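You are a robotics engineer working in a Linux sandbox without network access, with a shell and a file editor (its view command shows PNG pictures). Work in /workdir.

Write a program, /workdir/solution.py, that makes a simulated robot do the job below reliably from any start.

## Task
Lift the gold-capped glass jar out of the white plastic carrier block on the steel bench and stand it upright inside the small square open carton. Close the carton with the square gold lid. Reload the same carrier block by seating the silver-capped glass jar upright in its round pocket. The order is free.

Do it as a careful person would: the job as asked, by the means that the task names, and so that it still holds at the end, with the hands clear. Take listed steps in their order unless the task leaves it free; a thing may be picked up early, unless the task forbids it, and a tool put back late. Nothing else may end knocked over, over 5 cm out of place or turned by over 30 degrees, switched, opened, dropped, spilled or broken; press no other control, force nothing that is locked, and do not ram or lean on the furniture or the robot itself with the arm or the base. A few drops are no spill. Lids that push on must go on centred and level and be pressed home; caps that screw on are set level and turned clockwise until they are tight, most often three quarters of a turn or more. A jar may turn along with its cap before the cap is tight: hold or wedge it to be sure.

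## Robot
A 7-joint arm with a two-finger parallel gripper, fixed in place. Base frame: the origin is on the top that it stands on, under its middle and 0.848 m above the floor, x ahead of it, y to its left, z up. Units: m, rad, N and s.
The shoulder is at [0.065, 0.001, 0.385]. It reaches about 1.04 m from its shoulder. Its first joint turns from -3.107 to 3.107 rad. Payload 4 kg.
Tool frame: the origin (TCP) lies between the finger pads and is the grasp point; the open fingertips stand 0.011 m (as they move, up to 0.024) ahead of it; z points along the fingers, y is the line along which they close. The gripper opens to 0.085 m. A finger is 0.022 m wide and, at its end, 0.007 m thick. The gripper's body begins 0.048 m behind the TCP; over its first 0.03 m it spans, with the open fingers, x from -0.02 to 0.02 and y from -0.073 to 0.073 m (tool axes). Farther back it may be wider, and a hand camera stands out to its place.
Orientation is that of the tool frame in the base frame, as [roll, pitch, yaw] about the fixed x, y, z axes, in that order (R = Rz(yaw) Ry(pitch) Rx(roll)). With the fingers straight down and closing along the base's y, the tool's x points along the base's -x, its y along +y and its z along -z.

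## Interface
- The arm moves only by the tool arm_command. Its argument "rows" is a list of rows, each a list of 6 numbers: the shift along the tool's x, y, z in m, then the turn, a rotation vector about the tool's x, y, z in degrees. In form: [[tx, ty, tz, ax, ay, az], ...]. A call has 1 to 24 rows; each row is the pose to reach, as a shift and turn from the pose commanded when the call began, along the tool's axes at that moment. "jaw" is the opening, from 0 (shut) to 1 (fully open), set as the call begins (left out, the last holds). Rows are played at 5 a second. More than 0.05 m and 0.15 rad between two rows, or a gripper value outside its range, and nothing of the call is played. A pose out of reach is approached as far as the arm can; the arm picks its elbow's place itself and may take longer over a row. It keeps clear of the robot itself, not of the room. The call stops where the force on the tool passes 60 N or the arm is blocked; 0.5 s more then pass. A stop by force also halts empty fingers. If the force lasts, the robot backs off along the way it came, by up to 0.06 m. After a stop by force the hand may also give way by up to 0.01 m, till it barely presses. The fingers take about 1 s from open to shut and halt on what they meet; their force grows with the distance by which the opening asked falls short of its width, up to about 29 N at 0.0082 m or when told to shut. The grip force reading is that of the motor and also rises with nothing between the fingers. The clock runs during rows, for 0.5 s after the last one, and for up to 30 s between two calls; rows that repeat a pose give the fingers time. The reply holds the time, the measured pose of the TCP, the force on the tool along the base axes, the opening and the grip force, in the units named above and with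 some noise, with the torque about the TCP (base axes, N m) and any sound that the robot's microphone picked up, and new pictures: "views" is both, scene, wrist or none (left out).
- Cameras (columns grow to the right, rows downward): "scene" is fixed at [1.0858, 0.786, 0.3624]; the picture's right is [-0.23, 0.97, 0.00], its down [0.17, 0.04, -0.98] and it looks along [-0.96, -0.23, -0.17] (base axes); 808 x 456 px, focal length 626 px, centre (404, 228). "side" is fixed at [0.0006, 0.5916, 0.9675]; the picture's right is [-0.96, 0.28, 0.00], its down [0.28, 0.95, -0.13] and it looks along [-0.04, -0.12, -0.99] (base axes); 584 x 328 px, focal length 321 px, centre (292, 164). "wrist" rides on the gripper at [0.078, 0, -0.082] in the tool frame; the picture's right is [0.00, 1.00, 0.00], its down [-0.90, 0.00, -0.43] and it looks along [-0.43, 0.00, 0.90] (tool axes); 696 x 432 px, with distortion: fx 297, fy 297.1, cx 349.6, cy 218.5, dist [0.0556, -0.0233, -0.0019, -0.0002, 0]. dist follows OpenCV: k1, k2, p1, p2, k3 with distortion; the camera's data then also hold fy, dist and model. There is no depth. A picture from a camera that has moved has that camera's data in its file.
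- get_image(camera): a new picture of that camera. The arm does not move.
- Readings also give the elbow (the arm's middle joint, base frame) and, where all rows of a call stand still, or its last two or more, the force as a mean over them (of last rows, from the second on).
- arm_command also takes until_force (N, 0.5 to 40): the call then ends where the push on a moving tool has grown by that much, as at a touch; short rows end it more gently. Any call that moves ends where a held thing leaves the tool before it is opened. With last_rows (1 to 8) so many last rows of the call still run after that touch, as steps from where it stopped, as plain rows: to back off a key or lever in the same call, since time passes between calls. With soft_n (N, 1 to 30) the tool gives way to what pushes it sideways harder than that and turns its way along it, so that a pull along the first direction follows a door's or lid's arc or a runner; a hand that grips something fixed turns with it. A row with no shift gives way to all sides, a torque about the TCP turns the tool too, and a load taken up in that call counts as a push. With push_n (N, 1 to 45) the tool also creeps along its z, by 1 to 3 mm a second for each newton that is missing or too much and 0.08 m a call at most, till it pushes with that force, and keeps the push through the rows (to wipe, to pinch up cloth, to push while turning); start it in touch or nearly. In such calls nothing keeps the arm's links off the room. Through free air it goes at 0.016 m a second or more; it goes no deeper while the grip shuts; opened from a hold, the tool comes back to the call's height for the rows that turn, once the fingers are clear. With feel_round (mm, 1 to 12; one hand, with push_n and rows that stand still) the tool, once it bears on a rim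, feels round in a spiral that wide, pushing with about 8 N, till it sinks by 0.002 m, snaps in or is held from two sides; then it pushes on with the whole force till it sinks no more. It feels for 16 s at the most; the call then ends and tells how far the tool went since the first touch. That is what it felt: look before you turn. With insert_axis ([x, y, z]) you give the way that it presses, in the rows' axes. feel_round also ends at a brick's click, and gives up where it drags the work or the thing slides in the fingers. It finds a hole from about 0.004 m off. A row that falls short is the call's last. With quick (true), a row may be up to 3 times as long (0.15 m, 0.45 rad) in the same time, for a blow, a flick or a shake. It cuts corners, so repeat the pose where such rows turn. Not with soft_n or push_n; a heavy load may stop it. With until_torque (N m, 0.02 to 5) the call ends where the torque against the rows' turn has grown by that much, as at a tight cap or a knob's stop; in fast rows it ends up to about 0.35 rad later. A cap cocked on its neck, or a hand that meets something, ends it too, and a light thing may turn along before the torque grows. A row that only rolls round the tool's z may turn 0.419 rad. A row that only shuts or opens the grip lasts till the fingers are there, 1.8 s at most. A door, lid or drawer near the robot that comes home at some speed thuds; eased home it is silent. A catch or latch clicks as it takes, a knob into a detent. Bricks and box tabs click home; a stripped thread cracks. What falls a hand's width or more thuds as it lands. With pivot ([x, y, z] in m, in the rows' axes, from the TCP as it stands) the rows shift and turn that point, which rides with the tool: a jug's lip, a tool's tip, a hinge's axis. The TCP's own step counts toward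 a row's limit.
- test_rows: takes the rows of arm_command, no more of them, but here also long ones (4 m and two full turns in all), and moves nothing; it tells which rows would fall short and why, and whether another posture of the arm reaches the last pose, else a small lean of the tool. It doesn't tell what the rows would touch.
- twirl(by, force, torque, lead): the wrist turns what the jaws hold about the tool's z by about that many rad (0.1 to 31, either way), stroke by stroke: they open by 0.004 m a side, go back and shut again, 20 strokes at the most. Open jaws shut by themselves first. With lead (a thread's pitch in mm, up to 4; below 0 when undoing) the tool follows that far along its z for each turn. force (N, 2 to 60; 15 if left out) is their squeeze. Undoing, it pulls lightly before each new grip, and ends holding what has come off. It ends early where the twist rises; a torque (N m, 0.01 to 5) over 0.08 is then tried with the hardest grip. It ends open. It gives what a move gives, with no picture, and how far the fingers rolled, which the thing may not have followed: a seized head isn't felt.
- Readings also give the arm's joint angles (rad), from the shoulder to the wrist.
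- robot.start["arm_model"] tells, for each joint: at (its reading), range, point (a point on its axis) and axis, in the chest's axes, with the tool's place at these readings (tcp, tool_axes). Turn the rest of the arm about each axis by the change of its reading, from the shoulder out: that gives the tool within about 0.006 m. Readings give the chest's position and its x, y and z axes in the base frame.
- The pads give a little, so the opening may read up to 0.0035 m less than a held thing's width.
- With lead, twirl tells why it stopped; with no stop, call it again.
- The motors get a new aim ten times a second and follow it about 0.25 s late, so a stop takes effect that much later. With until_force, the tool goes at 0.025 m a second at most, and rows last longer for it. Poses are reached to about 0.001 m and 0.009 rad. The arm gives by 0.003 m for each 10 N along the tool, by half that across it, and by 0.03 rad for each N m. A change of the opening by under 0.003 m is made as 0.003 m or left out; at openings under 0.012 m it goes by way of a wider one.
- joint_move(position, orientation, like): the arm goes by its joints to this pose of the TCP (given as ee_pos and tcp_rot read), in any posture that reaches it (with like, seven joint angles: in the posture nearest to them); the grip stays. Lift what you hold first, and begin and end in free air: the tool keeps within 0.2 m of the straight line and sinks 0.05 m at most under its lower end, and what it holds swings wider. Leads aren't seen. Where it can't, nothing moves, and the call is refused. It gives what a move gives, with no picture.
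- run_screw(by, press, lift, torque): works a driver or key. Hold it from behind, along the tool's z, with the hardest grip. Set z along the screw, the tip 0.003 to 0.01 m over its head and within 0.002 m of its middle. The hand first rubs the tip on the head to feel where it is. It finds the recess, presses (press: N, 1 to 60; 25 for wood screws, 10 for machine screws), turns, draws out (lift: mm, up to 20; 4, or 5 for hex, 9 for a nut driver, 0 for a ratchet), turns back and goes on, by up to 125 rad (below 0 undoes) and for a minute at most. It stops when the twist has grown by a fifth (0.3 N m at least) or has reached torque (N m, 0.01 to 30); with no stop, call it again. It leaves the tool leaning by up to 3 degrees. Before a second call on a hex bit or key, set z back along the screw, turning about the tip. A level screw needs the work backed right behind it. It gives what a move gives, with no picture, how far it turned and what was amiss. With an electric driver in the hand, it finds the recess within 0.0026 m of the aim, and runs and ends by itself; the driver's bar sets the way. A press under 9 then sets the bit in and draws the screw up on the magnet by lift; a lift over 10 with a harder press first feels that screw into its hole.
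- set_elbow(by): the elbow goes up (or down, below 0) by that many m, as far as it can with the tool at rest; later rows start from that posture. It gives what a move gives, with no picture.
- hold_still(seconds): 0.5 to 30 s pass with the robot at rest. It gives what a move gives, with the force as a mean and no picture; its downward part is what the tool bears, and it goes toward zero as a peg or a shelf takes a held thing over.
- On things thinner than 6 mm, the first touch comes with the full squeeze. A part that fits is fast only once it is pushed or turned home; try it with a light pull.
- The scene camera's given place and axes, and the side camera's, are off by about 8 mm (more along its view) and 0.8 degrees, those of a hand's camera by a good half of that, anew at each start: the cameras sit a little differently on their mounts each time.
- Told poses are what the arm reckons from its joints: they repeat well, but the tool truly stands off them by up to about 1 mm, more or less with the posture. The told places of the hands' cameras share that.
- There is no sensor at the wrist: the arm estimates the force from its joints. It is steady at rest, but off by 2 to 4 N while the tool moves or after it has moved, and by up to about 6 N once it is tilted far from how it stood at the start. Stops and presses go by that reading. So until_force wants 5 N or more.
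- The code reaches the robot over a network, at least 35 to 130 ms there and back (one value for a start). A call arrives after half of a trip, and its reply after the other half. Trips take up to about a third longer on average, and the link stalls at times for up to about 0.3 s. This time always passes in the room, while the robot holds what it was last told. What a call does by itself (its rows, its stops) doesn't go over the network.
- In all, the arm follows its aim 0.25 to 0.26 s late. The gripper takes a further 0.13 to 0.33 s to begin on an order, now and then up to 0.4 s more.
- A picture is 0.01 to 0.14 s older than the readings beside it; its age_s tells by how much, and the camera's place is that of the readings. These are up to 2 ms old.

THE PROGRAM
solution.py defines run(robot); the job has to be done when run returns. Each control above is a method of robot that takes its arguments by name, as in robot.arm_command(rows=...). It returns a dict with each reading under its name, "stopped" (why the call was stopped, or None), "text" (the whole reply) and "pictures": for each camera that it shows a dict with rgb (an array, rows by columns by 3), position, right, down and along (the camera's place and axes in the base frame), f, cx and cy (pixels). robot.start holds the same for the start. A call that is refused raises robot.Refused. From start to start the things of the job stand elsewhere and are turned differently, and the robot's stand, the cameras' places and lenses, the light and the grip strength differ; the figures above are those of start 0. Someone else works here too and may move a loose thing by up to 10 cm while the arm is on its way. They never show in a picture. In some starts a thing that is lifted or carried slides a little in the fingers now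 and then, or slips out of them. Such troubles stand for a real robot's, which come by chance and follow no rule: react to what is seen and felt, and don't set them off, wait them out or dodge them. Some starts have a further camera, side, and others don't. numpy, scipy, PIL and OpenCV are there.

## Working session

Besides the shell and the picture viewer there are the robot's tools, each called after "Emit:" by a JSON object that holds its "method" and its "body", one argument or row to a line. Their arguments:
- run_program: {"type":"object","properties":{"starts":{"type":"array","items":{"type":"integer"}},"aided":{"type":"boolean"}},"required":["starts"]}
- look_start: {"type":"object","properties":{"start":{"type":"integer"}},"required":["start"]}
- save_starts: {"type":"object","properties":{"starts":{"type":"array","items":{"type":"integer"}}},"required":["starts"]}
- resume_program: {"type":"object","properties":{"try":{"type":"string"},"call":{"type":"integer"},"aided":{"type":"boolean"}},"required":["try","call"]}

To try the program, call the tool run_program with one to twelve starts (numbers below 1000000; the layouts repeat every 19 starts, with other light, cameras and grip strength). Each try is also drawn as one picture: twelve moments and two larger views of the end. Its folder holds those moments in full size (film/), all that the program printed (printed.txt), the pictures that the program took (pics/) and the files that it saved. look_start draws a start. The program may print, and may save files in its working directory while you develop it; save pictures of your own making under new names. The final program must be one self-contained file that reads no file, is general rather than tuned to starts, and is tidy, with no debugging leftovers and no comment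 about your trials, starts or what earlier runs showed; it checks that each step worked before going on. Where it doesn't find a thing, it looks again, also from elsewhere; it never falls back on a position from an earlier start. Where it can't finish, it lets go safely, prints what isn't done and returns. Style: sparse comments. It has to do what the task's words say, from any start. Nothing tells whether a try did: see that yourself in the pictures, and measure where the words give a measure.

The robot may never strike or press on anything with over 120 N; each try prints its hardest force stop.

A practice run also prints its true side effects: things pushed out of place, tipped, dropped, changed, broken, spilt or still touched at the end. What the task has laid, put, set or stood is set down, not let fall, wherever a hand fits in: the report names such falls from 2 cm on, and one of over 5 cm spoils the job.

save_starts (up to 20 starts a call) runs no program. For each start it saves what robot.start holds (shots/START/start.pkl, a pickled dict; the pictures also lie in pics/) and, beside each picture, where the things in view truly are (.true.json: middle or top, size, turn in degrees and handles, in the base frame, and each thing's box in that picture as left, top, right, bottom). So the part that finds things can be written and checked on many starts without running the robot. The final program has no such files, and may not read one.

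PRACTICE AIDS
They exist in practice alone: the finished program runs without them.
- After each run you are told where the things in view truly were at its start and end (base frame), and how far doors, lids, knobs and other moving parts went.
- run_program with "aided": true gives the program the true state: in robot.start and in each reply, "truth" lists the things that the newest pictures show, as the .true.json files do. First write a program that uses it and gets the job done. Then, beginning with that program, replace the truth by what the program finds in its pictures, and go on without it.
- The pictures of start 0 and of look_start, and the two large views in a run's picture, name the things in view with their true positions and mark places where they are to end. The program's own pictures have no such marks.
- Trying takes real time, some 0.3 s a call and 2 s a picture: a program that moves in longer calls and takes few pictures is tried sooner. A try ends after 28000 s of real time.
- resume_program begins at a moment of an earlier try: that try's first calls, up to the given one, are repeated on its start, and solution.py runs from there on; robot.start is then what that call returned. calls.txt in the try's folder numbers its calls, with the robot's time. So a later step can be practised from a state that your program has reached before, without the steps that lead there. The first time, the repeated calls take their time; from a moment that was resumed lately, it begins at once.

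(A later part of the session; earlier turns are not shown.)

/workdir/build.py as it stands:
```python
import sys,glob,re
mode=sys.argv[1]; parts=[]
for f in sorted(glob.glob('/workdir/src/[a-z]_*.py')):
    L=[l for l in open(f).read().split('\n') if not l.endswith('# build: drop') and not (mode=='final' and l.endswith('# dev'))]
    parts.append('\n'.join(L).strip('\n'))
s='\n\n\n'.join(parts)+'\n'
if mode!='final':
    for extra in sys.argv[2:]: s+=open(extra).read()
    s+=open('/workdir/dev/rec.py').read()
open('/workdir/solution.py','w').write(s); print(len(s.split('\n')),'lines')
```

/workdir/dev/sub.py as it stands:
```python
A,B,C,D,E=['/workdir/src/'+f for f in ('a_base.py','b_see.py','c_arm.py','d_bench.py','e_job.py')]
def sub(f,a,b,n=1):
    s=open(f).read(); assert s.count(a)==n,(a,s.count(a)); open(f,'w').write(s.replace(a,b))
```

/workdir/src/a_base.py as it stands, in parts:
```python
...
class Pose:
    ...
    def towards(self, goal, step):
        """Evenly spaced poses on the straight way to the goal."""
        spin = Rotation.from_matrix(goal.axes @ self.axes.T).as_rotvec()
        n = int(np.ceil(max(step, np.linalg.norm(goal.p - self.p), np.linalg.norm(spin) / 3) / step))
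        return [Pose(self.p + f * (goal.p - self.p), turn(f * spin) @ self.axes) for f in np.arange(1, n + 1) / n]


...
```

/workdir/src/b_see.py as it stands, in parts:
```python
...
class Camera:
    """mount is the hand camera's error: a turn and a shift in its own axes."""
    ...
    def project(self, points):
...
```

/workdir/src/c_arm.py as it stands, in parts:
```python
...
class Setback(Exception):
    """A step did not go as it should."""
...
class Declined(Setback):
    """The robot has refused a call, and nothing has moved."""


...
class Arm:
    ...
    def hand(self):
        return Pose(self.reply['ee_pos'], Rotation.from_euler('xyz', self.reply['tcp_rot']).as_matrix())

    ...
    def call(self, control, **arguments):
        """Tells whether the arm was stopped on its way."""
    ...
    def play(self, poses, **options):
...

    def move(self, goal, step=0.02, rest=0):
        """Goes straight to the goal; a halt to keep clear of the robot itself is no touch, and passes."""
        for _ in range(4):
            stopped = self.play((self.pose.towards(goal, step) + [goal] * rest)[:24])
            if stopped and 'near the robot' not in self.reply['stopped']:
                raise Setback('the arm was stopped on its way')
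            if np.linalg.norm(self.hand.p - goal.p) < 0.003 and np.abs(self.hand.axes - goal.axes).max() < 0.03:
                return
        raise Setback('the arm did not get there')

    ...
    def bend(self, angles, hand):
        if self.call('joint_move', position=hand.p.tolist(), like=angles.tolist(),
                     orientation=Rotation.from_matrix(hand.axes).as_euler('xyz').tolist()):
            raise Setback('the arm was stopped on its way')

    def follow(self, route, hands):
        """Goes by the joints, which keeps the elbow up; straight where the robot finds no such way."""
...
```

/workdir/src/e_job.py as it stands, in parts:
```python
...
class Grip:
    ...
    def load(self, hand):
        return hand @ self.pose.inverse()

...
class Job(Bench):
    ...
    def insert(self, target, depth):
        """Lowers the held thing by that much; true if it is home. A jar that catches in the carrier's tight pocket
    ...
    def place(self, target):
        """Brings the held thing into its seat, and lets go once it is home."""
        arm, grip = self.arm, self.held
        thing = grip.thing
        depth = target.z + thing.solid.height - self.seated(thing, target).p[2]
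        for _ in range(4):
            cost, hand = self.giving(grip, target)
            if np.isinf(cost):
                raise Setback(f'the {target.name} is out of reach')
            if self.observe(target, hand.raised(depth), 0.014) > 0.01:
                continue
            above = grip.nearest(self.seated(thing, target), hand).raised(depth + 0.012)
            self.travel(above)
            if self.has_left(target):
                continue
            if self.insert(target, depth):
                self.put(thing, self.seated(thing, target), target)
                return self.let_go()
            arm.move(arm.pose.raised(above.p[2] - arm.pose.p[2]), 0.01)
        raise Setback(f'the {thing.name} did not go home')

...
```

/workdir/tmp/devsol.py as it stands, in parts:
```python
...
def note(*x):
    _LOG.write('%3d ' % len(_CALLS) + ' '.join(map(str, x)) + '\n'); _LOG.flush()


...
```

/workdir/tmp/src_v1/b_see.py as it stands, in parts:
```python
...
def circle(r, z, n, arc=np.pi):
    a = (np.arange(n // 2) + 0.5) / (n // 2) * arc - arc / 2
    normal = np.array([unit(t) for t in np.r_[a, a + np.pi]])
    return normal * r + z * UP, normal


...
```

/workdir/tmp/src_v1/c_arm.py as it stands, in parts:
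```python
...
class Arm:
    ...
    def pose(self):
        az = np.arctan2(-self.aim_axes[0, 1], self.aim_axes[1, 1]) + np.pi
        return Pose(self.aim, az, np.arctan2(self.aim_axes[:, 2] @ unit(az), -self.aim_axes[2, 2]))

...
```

View /workdir/tmp/s.png

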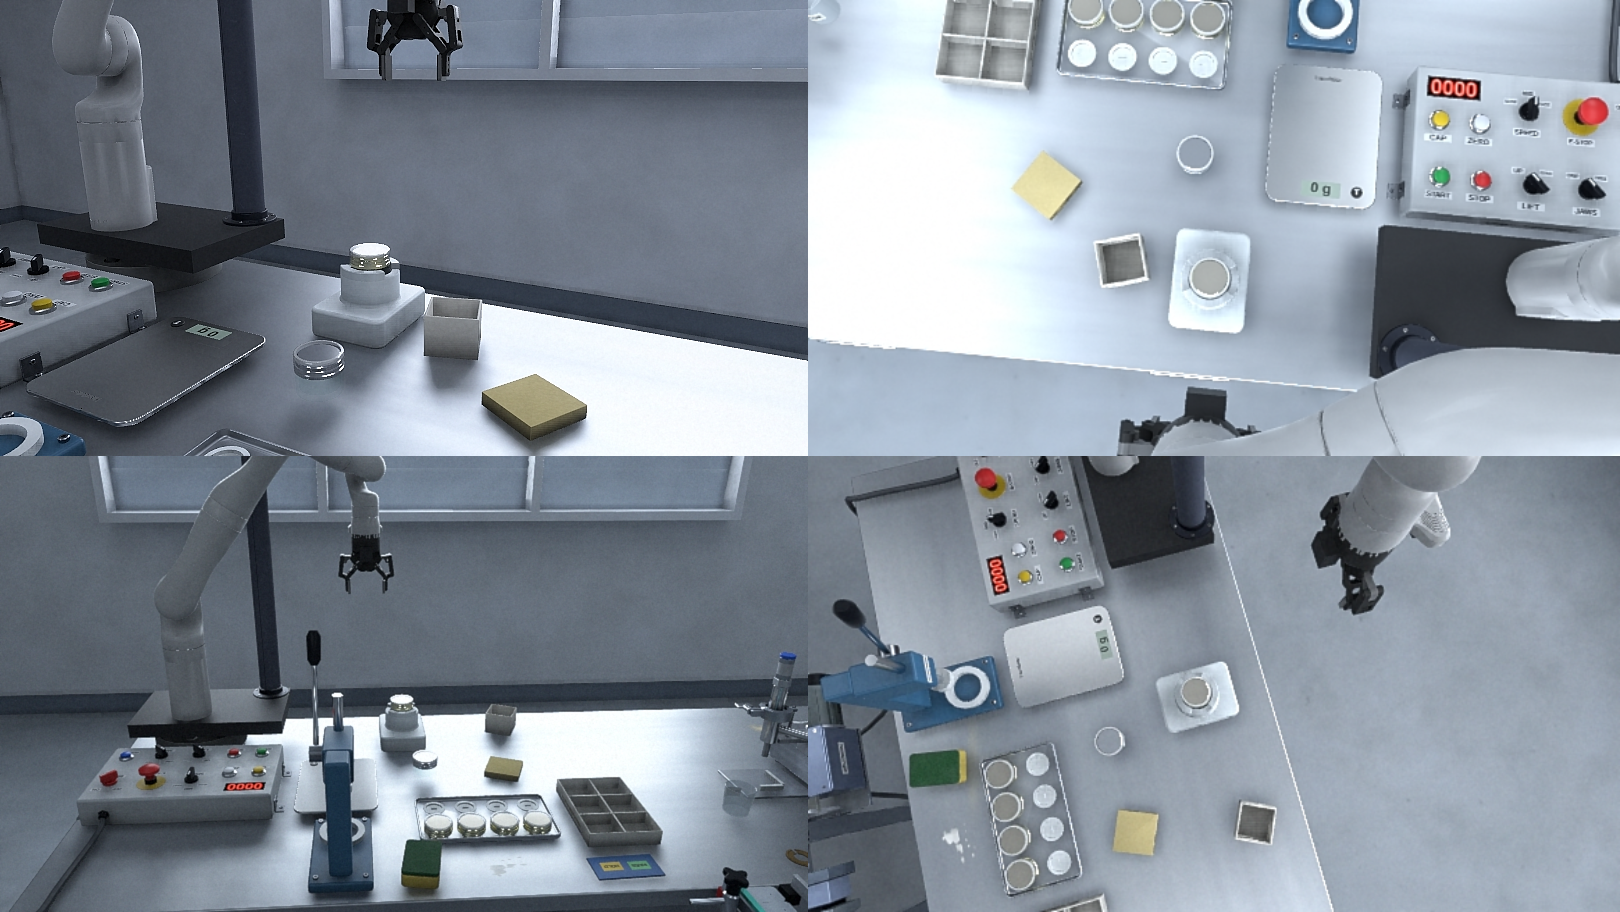

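```bash
cd /workdir && python3 - <<'EOF'
import pickle, cv2, numpy as np, sys
sys.path.insert(0,'src')
import builtins; builtins.note=lambda *a:None
from b_see import *
ims=[]
for r in ('057_start5004','057_start423'):
    s,c=pickle.load(open(f'runs/{r}/calls.pkl','rb')); row=[]
    for k in ('scene','side'):
        p=s['pictures'][k]; cam=Camera(p,np.zeros(6)); im=np.ascontiguousarray(p['rgb'][...,::-1]).copy()
        for z in np.arange(0.1,0.9,0.1):
            uv=cam.project(circle(0.03,z,24)[0]+[-0.053,0.19,0])
            for u in uv: cv2.circle(im,tuple(np.round(u).astype(int).tolist()),1,(0,0,255),-1)
        row.append(cv2.resize(im,(808,456)))
    ims.append(np.hstack(row))
cv2.imwrite('tmp/s.png',np.vstack(ims))
EOF
grep -h "near the robot" runs/0[0-4]*/log.txt 2>/dev/null | wc -l; grep -l "near the robot" runs/0*/log.txt | tr '\n' ' '
```

```text
11
runs/032_start215/log.txt runs/033_start215/log.txt runs/050_start5004/log.txt runs/054_start5004/log.txt runs/057_start5004/log.txt runs/058_start5004/log.txt runs/060_start5004/log.txt 
```

View /workdir/tmp/s.png

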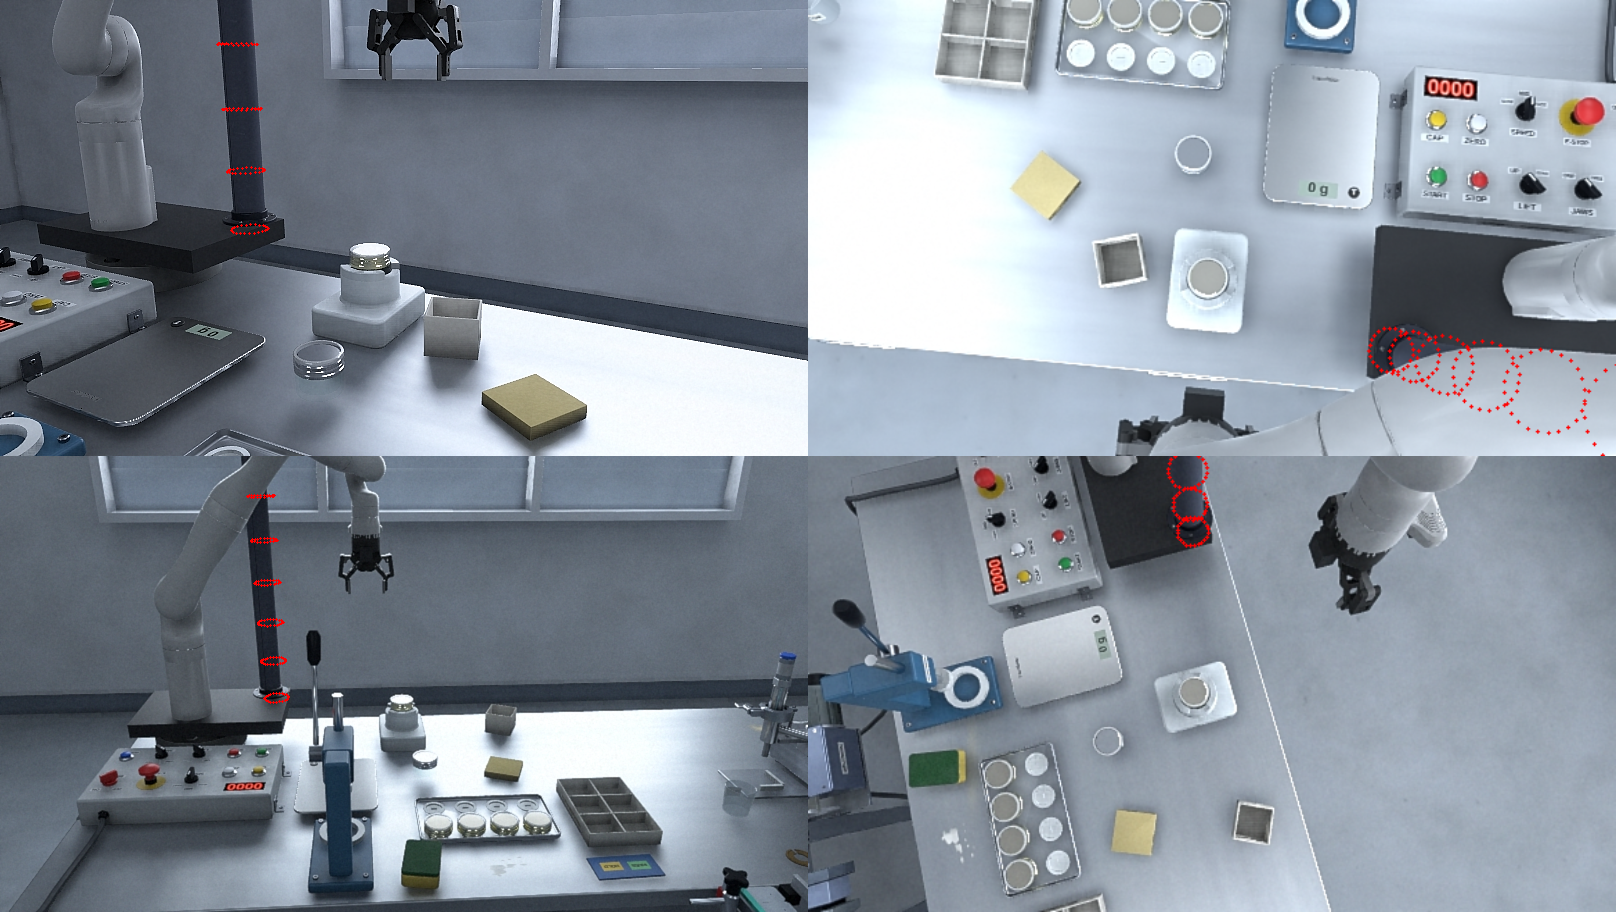

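```bash
cd /workdir && python3 - <<'EOF'
import pickle, glob, numpy as np
M=np.array([-0.053,0.19])
for r in ('032_start215','033_start215','050_start5004','054_start5004','057_start5004','058_start5004','060_start5004'):
    try: s,c=pickle.load(open(f'runs/{r}/calls.pkl','rb'))
    except Exception as e: print(r,e); continue
    print(r,[k for k in s['pictures']], s['pictures'].get('side',{}).get('position'))
    last=-9
    for i,(n,k,o) in enumerate(c):
        if 'near the robot' in (o.get('stopped') or ''):
            if i-last>3: print('  ',i+1,n,o['elbow'],np.round(o['joint angles'],2),o['ee_pos'],round(np.linalg.norm(np.array(o['elbow'][:2])-M),3))
            last=i
# nearest without a stop
for r in ('058_start423','045_start405','046_start413','058_start5004'):
    s,c=pickle.load(open(f'runs/{r}/calls.pkl','rb'))
    L=sorted([(round(float(np.linalg.norm(np.array(o['elbow'][:2])-M)),3),i+1,o['elbow'],np.round(o['joint angles'][:4],2).tolist()) for i,(n,k,o) in enumerate(c) if 'elbow' in o and not o.get('stopped')])
    print(r,L[:3])
EOF
```

```text
032_start215 ['scene', 'wrist', 'side'] [0.2666 0.3787 0.986 ]
   1 arm_command [0.0498, 0.2001, 0.755] [ 1.65  0.5  -0.28  1.57  0.15  1.09  1.18] [-0.0636, 0.455, 0.3003] 0.103
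033_start215 ['scene', 'wrist', 'side'] [0.2666 0.3787 0.986 ]
   1 arm_command [0.0518, 0.1991, 0.755] [ 1.64  0.5  -0.3   1.56  0.16  1.11  1.17] [-0.0644, 0.4554, 0.3061] 0.105
   336 arm_command [0.0762, 0.191, 0.7589] [ 1.52  0.48 -0.17  2.06  0.22  0.39 -0.22] [0.0268, 0.4359, 0.2014] 0.129
050_start5004 ['scene', 'wrist', 'side'] [-0.0117  0.441   0.9726]
   1 arm_command [0.0489, 0.204, 0.7519] [ 1.66  0.52 -0.52  1.46  0.26  1.24  0.93] [-0.1342, 0.44, 0.3423] 0.103
054_start5004 ['scene', 'wrist', 'side'] [-0.0117  0.441   0.9726]
   3 joint_move [0.091, 0.1919, 0.758] [ 1.45  0.49 -0.88  1.2   0.44  1.57  0.55] [-0.1063, 0.4532, 0.4654] 0.144
   160 arm_command [0.071, 0.1677, 0.7699] [ 1.54  0.41 -0.15  1.59  0.07  1.13 -0.13] [0.0245, 0.4535, 0.3307] 0.126
057_start5004 ['scene', 'wrist', 'side'] [-0.0117  0.441   0.9726]
   107 arm_command [0.0689, 0.1941, 0.7579] [ 1.56  0.48 -0.1   1.86  0.06  0.79 -0.14] [0.0368, 0.419, 0.2295] 0.122
   478 arm_command [0.0691, 0.1739, 0.768] [ 1.55  0.43 -0.13  1.26  0.05  1.45 -0.09] [0.0328, 0.4849, 0.4235] 0.123
058_start5004 ['scene', 'wrist', 'side'] [-0.0117  0.441   0.9726]
   105 arm_command [0.071, 0.201, 0.7542] [ 1.54  0.5  -0.09  1.86  0.06  0.78 -0.14] [0.0437, 0.4249, 0.2235] 0.124
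060_start5004 ['scene', 'wrist', 'side'] [-0.0117  0.441   0.9726]
   3 joint_move [0.091, 0.1909, 0.758] [ 1.45  0.49 -0.89  1.2   0.43  1.57  0.55] [-0.1066, 0.4529, 0.4662] 0.144
   245 arm_command [0.0719, 0.1661, 0.7711] [ 1.53  0.41 -0.17  1.58  0.08  1.15  0.03] [0.023, 0.4531, 0.3369] 0.127
058_start423 [(0.073, 211, [-0.0009, 0.241, 0.7241], [1.84, 0.63, 0.22, 2.34]), (0.076, 207, [-0.055, 0.266, 0.6902], [2.0, 0.75, 0.44, 2.35]), (0.076, 208, [-0.0539, 0.2661, 0.6901], [2.0, 0.75, 0.44, 2.35])]
045_start405 [(0.077, 68, [-0.0111, 0.255, 0.712], [1.86, 0.68, 0.29, 2.13]), (0.077, 69, [-0.0111, 0.255, 0.712], [1.87, 0.68, 0.29, 2.13]), (0.079, 66, [0.0008, 0.2479, 0.7189], [1.83, 0.65, 0.24, 2.13])]
046_start413 [(0.076, 66, [-0.0119, 0.254, 0.7129], [1.87, 0.67, 0.28, 2.13]), (0.076, 67, [-0.0119, 0.254, 0.7129], [1.87, 0.67, 0.28, 2.13]), (0.079, 68, [-0.0381, 0.2679, 0.6938], [1.94, 0.74, 0.39, 2.14])]
058_start5004 [(0.112, 238, [0.0431, 0.2481, 0.7239], [1.66, 0.63, -0.0, 2.15]), (0.112, 239, [0.0429, 0.247, 0.7251], [1.66, 0.63, -0.01, 2.15]), (0.112, 242, [0.053, 0.227, 0.7392], [1.63, 0.57, -0.04, 2.13])]
```

```bash
cd /workdir/dev && python3 - <<'EOF'
from sub import *
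sub(C, '''        """Goes straight to the goal; a halt to keep clear of the robot itself is no touch, and passes."""
        for _ in range(4):
            stopped = self.play((self.pose.towards(goal, step) + [goal] * rest)[:24])
            if stopped and 'near the robot' not in self.reply['stopped']:
                raise Setback('the arm was stopped on its way')
''','''        for _ in range(4):
            if self.play((self.pose.towards(goal, step) + [goal] * rest)[:24]):
                self.duck()
''')
sub(C, '''    def move(self, goal''','''    def duck(self):
        """Lowers the elbow after a halt that only kept it clear of the robot itself; any other stop is a setback."""
        if 'near the robot' not in self.reply['stopped']:
            raise Setback('the arm was stopped on its way')
        self.call('set_elbow', by=-0.03)
        note('  duck', self.reply['elbow'], self.hand.p, self.reply['text'][-120:].replace('\\n', ' '))  # dev

    def move(self, goal''')
sub(C, '''.as_euler('xyz').tolist()):
            raise Setback('the arm was stopped on its way')
''','''.as_euler('xyz').tolist()):
            self.duck()
            raise Declined('the arm came too near to the robot')
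''')
sub(C, '''    """The robot has refused a call, and nothing has moved."""''','''    """The robot has refused a move, or has given it up without touching anything."""''')
EOF
cd .. && python3 build.py dev
```

```text
1680 lines
```

Emit:
{"method": "run_program", "body": {
  "starts": [5004,215]
}}

```text
start 5004: the program ran to its end; ended at 259 s after 171 calls; force stops 0; side effects: none; picture: runs/062_start5004/film.png
truly, at the start (base frame, m): gold-capped cream jar middle [0.025, 0.45, 0.083], turned -90.0 degrees; gift box top [0.041, 0.582, 0.003], turned -74.0 degrees; carton lid middle [0.147, 0.715, 0.008], turned 57.0 degrees; jar carton middle [0.041, 0.582, 0.027], turned -74.0 degrees; silver-capped cream jar middle [0.21, 0.49, 0.021], turned -90.0 degrees; puck top [0.025, 0.45, 0.062], turned -90.0 degrees; jar cap middle [0.025, 0.45, 0.1], turned -90.0 degrees; jar puck middle [0.025, 0.45, 0.044], turned -90.0 degrees
truly, at the end (base frame, m): gift box top [0.041, 0.583, 0.003], turned -74.0 degrees; carton lid middle [0.04, 0.583, 0.05], turned 107.0 degrees; jar carton middle [0.041, 0.583, 0.027], turned -74.0 degrees; silver-capped cream jar middle [0.025, 0.451, 0.083], turned -70.0 degrees; puck top [0.025, 0.451, 0.062], turned -90.0 degrees; jar cap middle [0.025, 0.451, 0.1], turned -70.0 degrees; jar cap middle [0.04, 0.582, 0.042], turned -83.0 degrees; jar puck middle [0.025, 0.451, 0.044], turned -90.0 degrees; packing drawer middle [0.052, 0.47, -0.11], slid to 0.0 (shut 0.0, open 0.34); inner plug middle [0.364, 0.557, 0.007], turned -90.0 degrees; inner plug middle [0.364, 0.622, 0.007], turned -90.0 degrees; inner plug middle [0.364, 0.493, 0.007], turned -90.0 degrees; inner plug middle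 [0.364, 0.686, 0.007], turned -90.0 degrees; closure tray middle [0.4, 0.59, 0.006], turned -90.0 degrees; check scale tare button middle [0.179, 0.24, 0.019], slid to -0.0 (shut 0.0, open 0.002); check scale middle [0.265, 0.295, 0.009], turned -90.0 degrees
truly, parts that move: packing drawer slides from 0 (shut) to 340 (open) mm: 0 at the start, 0 to 0 on the way, 0 at the end; check scale tare button slides from 0 (shut) to 2 (open) mm: -0 at the start, -0 to -0 on the way, -0 at the end; outfeed start button slides from 0 (shut) to 3 (open) mm: -0 at the start, -0 to -0 on the way, -0 at the end; capper button slides from 0 (shut) to 3 (open) mm: -0 at the start, -0 to -0 on the way, -0 at the end; outfeed stop button slides from 0 (shut) to 3 (open) mm: -0 at the start, -0 to -0 on the way, -0 at the end

start 215: the program ran to its end; ended at 265 s after 175 calls; force stops 0; side effects: none; picture: runs/062_start215/film.png
truly, at the start (base frame, m): gold-capped cream jar middle [0.025, 0.5, 0.083], turned -90.0 degrees; gift box top [0.07, 0.79, 0.003], turned -176.0 degrees; carton lid middle [0.23, 0.881, 0.008], turned -133.0 degrees; jar carton middle [0.07, 0.79, 0.027], turned -176.0 degrees; silver-capped cream jar middle [0.21, 0.54, 0.021], turned -90.0 degrees; puck top [0.025, 0.5, 0.062], turned -90.0 degrees; jar cap middle [0.025, 0.5, 0.1], turned -90.0 degrees; jar puck middle [0.025, 0.5, 0.044], turned -90.0 degrees; jar cap middle [0.21, 0.54, 0.038], turned -90.0 degrees; check scale tare button middle [0.179, 0.29, 0.019], slid to -0.0 (shut 0.0, open 0.002); packing drawer middle [0.052, 0.52, -0.11], slid to 0.0 (shut 0.0, open 0.34); outfeed start button middle [0.205, 0.18, 0.068], slid to -0.0 (shut 0.0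, open 0.003); check scale middle [0.265, 0.345, 0.009], turned -90.0 degrees
truly, at the end (base frame, m): gift box top [0.071, 0.792, 0.003], turned -176.0 degrees; carton lid middle [0.071, 0.79, 0.05], turned -86.0 degrees; jar carton middle [0.071, 0.792, 0.027], turned -176.0 degrees; puck top [0.025, 0.5, 0.062], turned -90.0 degrees; jar cap middle [0.071, 0.792, 0.042], turned -86.0 degrees; jar cap middle [0.025, 0.5, 0.1], turned -70.0 degrees; jar puck middle [0.025, 0.5, 0.044], turned -90.0 degrees; inner plug middle [0.364, 0.736, 0.007], turned -90.0 degrees; inner plug middle [0.364, 0.672, 0.007], turned -90.0 degrees; packing tray middle [0.4, 0.885, 0.015], turned 0.0 degrees; inner plug middle [0.364, 0.607, 0.007], turned -90.0 degrees; jar cap middle [0.435, 0.736, 0.015], turned -90.0 degrees; closure tray middle [0.4, 0.64, 0.006], turned -90.0 degrees; jar cap middle [0.435, 0.672, 0.015], turned -90.0 degrees
truly, parts that move: check scale tare button slides from 0 (shut) to 2 (open) mm: -0 at the start, -0 to -0 on the way, -0 at the end; packing drawer slides from 0 (shut) to 340 (open) mm: 0 at the start, 0 to 0 on the way, 0 at the end; outfeed start button slides from 0 (shut) to 3 (open) mm: -0 at the start, -0 to -0 on the way, -0 at the end; press lever turns from 0 (shut) to 90 (open) degrees: -0 at the start, -0 to -0 on the way, -0 at the end; press ram slides from 0 (shut) to 56 (open) mm: -0 at the start, -0 to -0 on the way, -0 at the end; capper button slides from 0 (shut) to 3 (open) mm: -0 at the start, -0 to -0 on the way, -0 at the end; counter reset button slides from 0 (shut) to 3 (open) mm: -0 at the start, -0 to -0 on the way, -0 at the end; clamp wing nut turns from 0 (shut) to 180 (open) degrees: 0 at the start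, 0 to 0 on the way, 0 at the end
```

```bash
cd /workdir && for s in 5004 215; do echo == $s; grep -E "SETBACK|^ *[0-9]+ in |duck|near the|declined" runs/062_start$s/log.txt | sed 's/  */ /g' | cut -c1-220; done
```

```text
== 5004
 1 STOP stopped in row 1: the arm was blocked (arm near the robot's body); the commanded pose is now the measured one [-0.1343 0.4401 0.3425] [0.8, 0.2, -0.8] 
 80 in [0. 0.] [0.0398 0.5838] [ 0. -0.] [ 0.4 -0.9 16.4]
113 in [0. 0.] [0.0244 0.4523] [0. 0.] [-0. -1.5 -0.1]
154 in [0. 0.] [0.0403 0.5836] [0. 1.] [-0.7 0.9 0.8]
== 215
 1 STOP stopped in row 2: the arm was blocked (arm near the robot's body); the commanded pose is now the measured one [-0.0636 0.4554 0.3047] [-0.3, 0.3, 1.2] 
 80 in [0. 0.] [0.0689 0.7889] [-0. 0.] [ 0.1 -0.4 13. ]
111 in [0. 0.] [0.0241 0.4995] [-0. 0.] [ 0.7 -0.9 0.1]
154 in [0. 0.] [0.07 0.7898] [ 0. -0.] [ 0.8 -0.8 -1. ]
```

```bash
cd /workdir && ls && wc -l src/*.py && grep -n "duck" -r src | head -20 && cat dev/x_bias3.py && ls dev
```

```text
__pycache__
build.py
dev
final_v1.py
lg.sh
lib0.py
lib1.py
pics
pr.sh
runs
shots
show.py
solution.py
src
start0
tmp
  158 src/a_base.py
  424 src/b_see.py
  214 src/c_arm.py
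  405 src/d_bench.py
  443 src/e_job.py
   14 src/plan0.py
 1658 total
src/c_arm.py:114:    def duck(self):
src/c_arm.py:119:        note('  duck', self.reply['elbow'], self.hand.p, self.reply['text'][-120:].replace('\n', ' '))  # dev
src/c_arm.py:124:                self.duck()
src/c_arm.py:144:            self.duck()


_pl = Job.place
_TODO = [(0, -1.5), (2.2, 0), (0, 2.2), (-2.2, 0), (0, -2.2), (1.5, 1.5), (-1.5, -1.5), (0, 1.5), (0, 0)]
def _cycle(self, target):
    if target is not self.carrier: return _pl(self, target)
    while _TODO:
        b = _TODO.pop(0)
        self.held.aim_off = np.array([*b, 0]) / 1e3
        note('BIAS', b, target.top); was = target.top
        _pl(self, target)
        self.confirm(self.silver, target)
        note('DONE', b, ((target.top - was) * 1e3).round())
        if not _TODO: break
        g = self.top_grips(self.silver)[0]
        for _ in range(3):
            if self.pick(g, self.giving(g, target)[1]): break
    raise SystemExit
Job.place = _cycle
dims.py
dv.py
e1.py
e2.py
e3.py
e4.py
e40.py
e41.py
e42.py
e43.py
e44.py
e45.py
e46.py
e47.py
e48.py
e50.py
mem.py
mkcases.py
mkset.py
pic.py
post.py
rec.py
refilm.py
solid.py
sub.py
t1.py
t10.py
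t11.py
t12.py
t13.py
t14.py
t15.py
t16.py
t17.py
t18.py
t19.py
t2.py
t20.py
t21.py
t22.py
t2b.py
t3.py
t4.py
t5.py
t6.py
t7.py
t8.py
t9.py
tr.py
x_a.py
x_askew.py
x_bias.py
x_bias2.py
x_bias3.py
x_cycle.py
x_drop.py
x_droplid.py
x_flip.py
x_idle.py
x_jm.py
x_lean.py
x_lid.py
x_probe.py
x_r.py
x_seat.py
x_survey.py
```

```bash
cd /workdir && cat src/c_arm.py
```

```text
from b_see import *  # build: drop

# ---------------------------------------------------------------- the arm


class Setback(Exception):
    """A step did not go as it should."""


class Slipped(Setback):
    """The held thing has left the fingers."""


class Declined(Setback):
    """The robot has refused a move, or has given it up without touching anything."""


def wrist(hand):
    return hand.p - HAND * hand.axes[..., 2]


def strain(hand):
    """Grows as the wrist comes too far from the shoulder or too near, or bends too much; infinite out of reach."""
    way = wrist(hand) - SHOULDER
    d = np.linalg.norm(way, axis=-1)
    inner = np.arccos(np.clip((d ** 2 + FOREARM ** 2 - UPPER_ARM ** 2) / (2 * d * FOREARM), -1, 1))
    pitch = (np.arcsin(way[..., 2] / d) - inner)[..., None]
    forearm = np.cos(pitch) * unit(radial(wrist(hand))) + np.sin(pitch) * UP
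    bend = np.arccos(np.clip(np.sum(forearm * hand.axes[..., 2], -1), -1, 1))
    return np.where((d > 0.729) | (d < 0.26) | (bend > 1.95), np.inf,
                    40 * excess(d, 0.7) + 10 * excess(0.34, d) + 3 * excess(bend, 1.7))


def hand_spheres(width):
    tip, y = fingertip(width), width / 2
    finger = [(0.007, y + 0.0035, tip - 0.004, 0.004), (-0.007, y + 0.0035, tip - 0.004, 0.004),
              (0, y + 0.005, tip - 0.016, 0.011), (0, y + 0.009, tip - 0.032, 0.014),
              (0, max(y + 0.01, 0.03), -0.045, 0.024), (0, 0.048, -0.07, 0.025)]
    body = [(0, 0, -0.085, 0.04), (0, 0, -0.12, 0.043), (0, 0, -0.16, 0.047), (0, 0, -0.2, 0.048),
            (0, 0, -0.25, 0.05), (0, 0, -0.31, 0.055), (0.078, 0, -0.095, 0.032), (0.055, 0, -0.17, 0.045),
            (-0.038, 0, -0.1, 0.021)]
    return np.array([(x, side * y, z, r) for x, y, z, r in finger for side in (-1, 1)] + body)


class Arm:
    """pose is where the hand is meant to be, aim what the robot's rows count from, and hand what it reads."""

    def __init__(self, robot):
        self.robot, self.reply = robot, robot.start
        self.model = {name: np.array(value) for name, value in robot.start['arm_model'].items()}
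        self.mount = np.zeros(6)
        self.pose = self.aim = self.hand

    @property
    def hand(self):
        return Pose(self.reply['ee_pos'], Rotation.from_euler('xyz', self.reply['tcp_rot']).as_matrix())

    @property
    def angles(self):
        return np.array(self.reply['joint angles'])

    @property
    def width(self):
        return self.reply['width']

    def chain(self, angles):
        """The places of the joints and the hand's pose at these angles."""
        model = self.model
        points, axes = np.vstack([model['point'], model['tcp']]), model['tool_axes'].T
        for k in reversed(range(len(angles))):
            spin = turn(model['axis'][k] * (angles[k] - model['at'][k]))
            points[k + 1:] = points[k] + (points[k + 1:] - points[k]) @ spin.T
            axes = spin @ axes
        points += self.reply['chest position']
        return points[:-1], Pose(points[-1], axes)

    def posture(self, goal):
        """Joint angles for the pose: elbow up, clear of the mast, and the wrist far from its limits."""
        def errors(angles):
            joints, hand = self.chain(angles)
            links = np.linspace(joints[[1, 3]], joints[[3, 5]], 9).reshape(-1, 3)
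            return np.r_[(hand.p - goal.p) / 0.001, (hand.axes - goal.axes).ravel() / 0.01,
                         angles[2::2] * [1, 0.3, 0.3], 0.2 * (angles - self.angles)[4:],
                         excess(0.115, apart(links, np.array(MAST))) / 0.01]

        facing = min(radial(wrist(goal)), radial(MAST) - 0.6)
        fits = [least_squares(errors, [facing, 1, 0, 1.2, 0, bend, 0], bounds=0.97 * self.model['range'].T, ftol=1e-3)
                for bend in (0.8, -0.8)]
        return min(fits, key=lambda fit: fit.cost).x

    def call(self, control, **arguments):
        """Tells whether the arm was stopped on its way."""
        try:
            self.reply = getattr(self.robot, control)(**arguments)
        except self.robot.Refused as refusal:
            raise Declined(f'the robot refused a move ({refusal})') from refusal
        self.pose = self.aim = self.hand
        stop = self.reply['stopped'] or ''
        if stop: note('  STOP', stop[:110], self.hand.p, self.reply['force'], self.reply.get('sound', ''))  # dev
        if 'left the tool' in stop:
            raise Slipped('it slipped out of the fingers')
        return bool(stop)

    def play(self, poses, **options):
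        steps = self.aim.inverse() @ stack(poses)
        rows = np.c_[steps.p, Rotation.from_matrix(steps.axes).as_rotvec(degrees=True)].tolist()
        stopped, goal, hand = self.call('arm_command', rows=rows, **options), poses[-1], self.hand
        note('  play', goal.p, (hand.p - goal.p) * 1e3, self.reply['force'], self.width, self.reply['gripper_force'], self.reply.get('sound', ''))  # dev
        if not stopped and np.linalg.norm(goal.p - hand.p) < 0.003:
            spin = Rotation.from_matrix(goal.axes @ hand.axes.T).as_rotvec()
            self.pose, self.aim = goal, Pose((hand.p + goal.p) / 2, turn(spin / 2) @ hand.axes)
        return stopped

    def duck(self):
        """Lowers the elbow after a halt that only kept it clear of the robot itself; any other stop is a setback."""
        if 'near the robot' not in self.reply['stopped']:
            raise Setback('the arm was stopped on its way')
        self.call('set_elbow', by=-0.03)
        note('  duck', self.reply['elbow'], self.hand.p, self.reply['text'][-120:].replace('\n', ' '))  # dev

    def move(self, goal, step=0.02, rest=0):
        for _ in range(4):
            if self.play((self.pose.towards(goal, step) + [goal] * rest)[:24]):
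                self.duck()
            if np.linalg.norm(self.hand.p - goal.p) < 0.003 and np.abs(self.hand.axes - goal.axes).max() < 0.03:
                return
        raise Setback('the arm did not get there')

    def rise(self, z):
        """Goes straight up to that height, or as far as the arm can."""
        lifts = np.arange(z - self.pose.p[2], 0.005, -0.01)
        lifts = lifts[strain(self.pose.raised(lifts)) < 1]
        if len(lifts):
            self.play(self.pose.towards(self.pose.raised(lifts[0]), 0.03)[:24])

    def route(self, angles):
        """Joint angles on the way to these; every fifth is a stop, since longer joint moves stray from the line."""
        stops = int(np.abs(angles - self.angles).max() / 0.33) + 1
        return np.linspace(self.angles, angles, 5 * stops + 1)

    def bend(self, angles, hand):
        if self.call('joint_move', position=hand.p.tolist(), like=angles.tolist(),
                     orientation=Rotation.from_matrix(hand.axes).as_euler('xyz').tolist()):
            self.duck()
            raise Declined('the arm came too near to the robot')

    def follow(self, route, hands):
        """Goes by the joints, which keeps the elbow up; straight where the robot finds no such way."""
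        for k in range(5, len(route), 5):
            try:
                self.bend(route[k], hands[k])
            except Declined:
                note('  declined', hands[k].p, route[k].round(2))  # dev
                self.move(hands[k])
        note('  follow', len(route) // 5, self.hand.p, np.round(self.angles, 2), np.abs(self.angles - route[-1]).max().round(2), self.reply['time_s'])  # dev

    def swing(self, goal):
        """Goes to a pose high above the bench; failing the direct way, by one that the robot finds."""
        route = self.route(self.posture(goal))
        try:
            self.follow(route, [self.chain(angles)[1] for angles in route])
        except Setback:
            self.bend(route[-1], goal)

    def pass_mast(self, bearing):
        """If the robot's mast stands between the arm and that direction, folds the arm back to get past it."""
        mast = radial(MAST)
        if self.angles[0] > mast > bearing:
            for angles in np.array([[mast + 0.6, *FOLDED], [bearing - 0.3, *FOLDED], [bearing - 0.3, *UNFOLDED]]):
                self.bend(angles, self.chain(angles)[1])

    def stay(self, rows, **options):
        """Keeps still; gives the force on the tool."""
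        before = self.pose, self.aim
        if not self.call('arm_command', rows=[[0.0] * 6] * rows, **options):
            self.pose, self.aim = before
        return np.array(self.reply.get('mean force', self.reply['force']))

    def feel(self, goal, force, pushes=6):
        """Moves slowly until something pushes back; gives the distance left to the goal."""
        way = goal.p - self.pose.p
        way /= np.linalg.norm(way) + 1e-9
        idle, left = self.stay(2), np.inf
        for _ in range(pushes):
            poses = self.pose.towards(goal, 0.004)[:24]
            stopped = self.play(poses, until_force=force)
            if not stopped:
                self.pose = self.aim = poses[-1]
            before, left = left, (goal.p - self.hand.p) @ way
            if left < 0.001 or (not stopped and len(poses) < 24):
                break
            # The force reading drifts in motion, so a touch has to last or to recur at the same place.
            if stopped and (before - left < 0.0007 or (idle - self.stay(2)) @ way > 0.4 * force):
                break
        return max(left, 0)

    def jaw(self, width):
        self.stay(1, jaw=float(min(width / JAW, 1)))
        note('  jaw', width, self.width, self.reply['gripper_force'])  # dev

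    def squeeze(self):
        """The grip force, averaged against its noise."""
        forces = [self.reply['gripper_force']]
        for _ in range(2):
            self.stay(1)
            forces.append(self.reply['gripper_force'])
        note('  squeeze', forces)  # dev
        return np.mean(forces)

    def look(self):
        self.stay(2, views='wrist')
        view = View(self.reply['pictures']['wrist'], self.mount)
        view.hide_fingers(self.hand, self.width)
        return view
```

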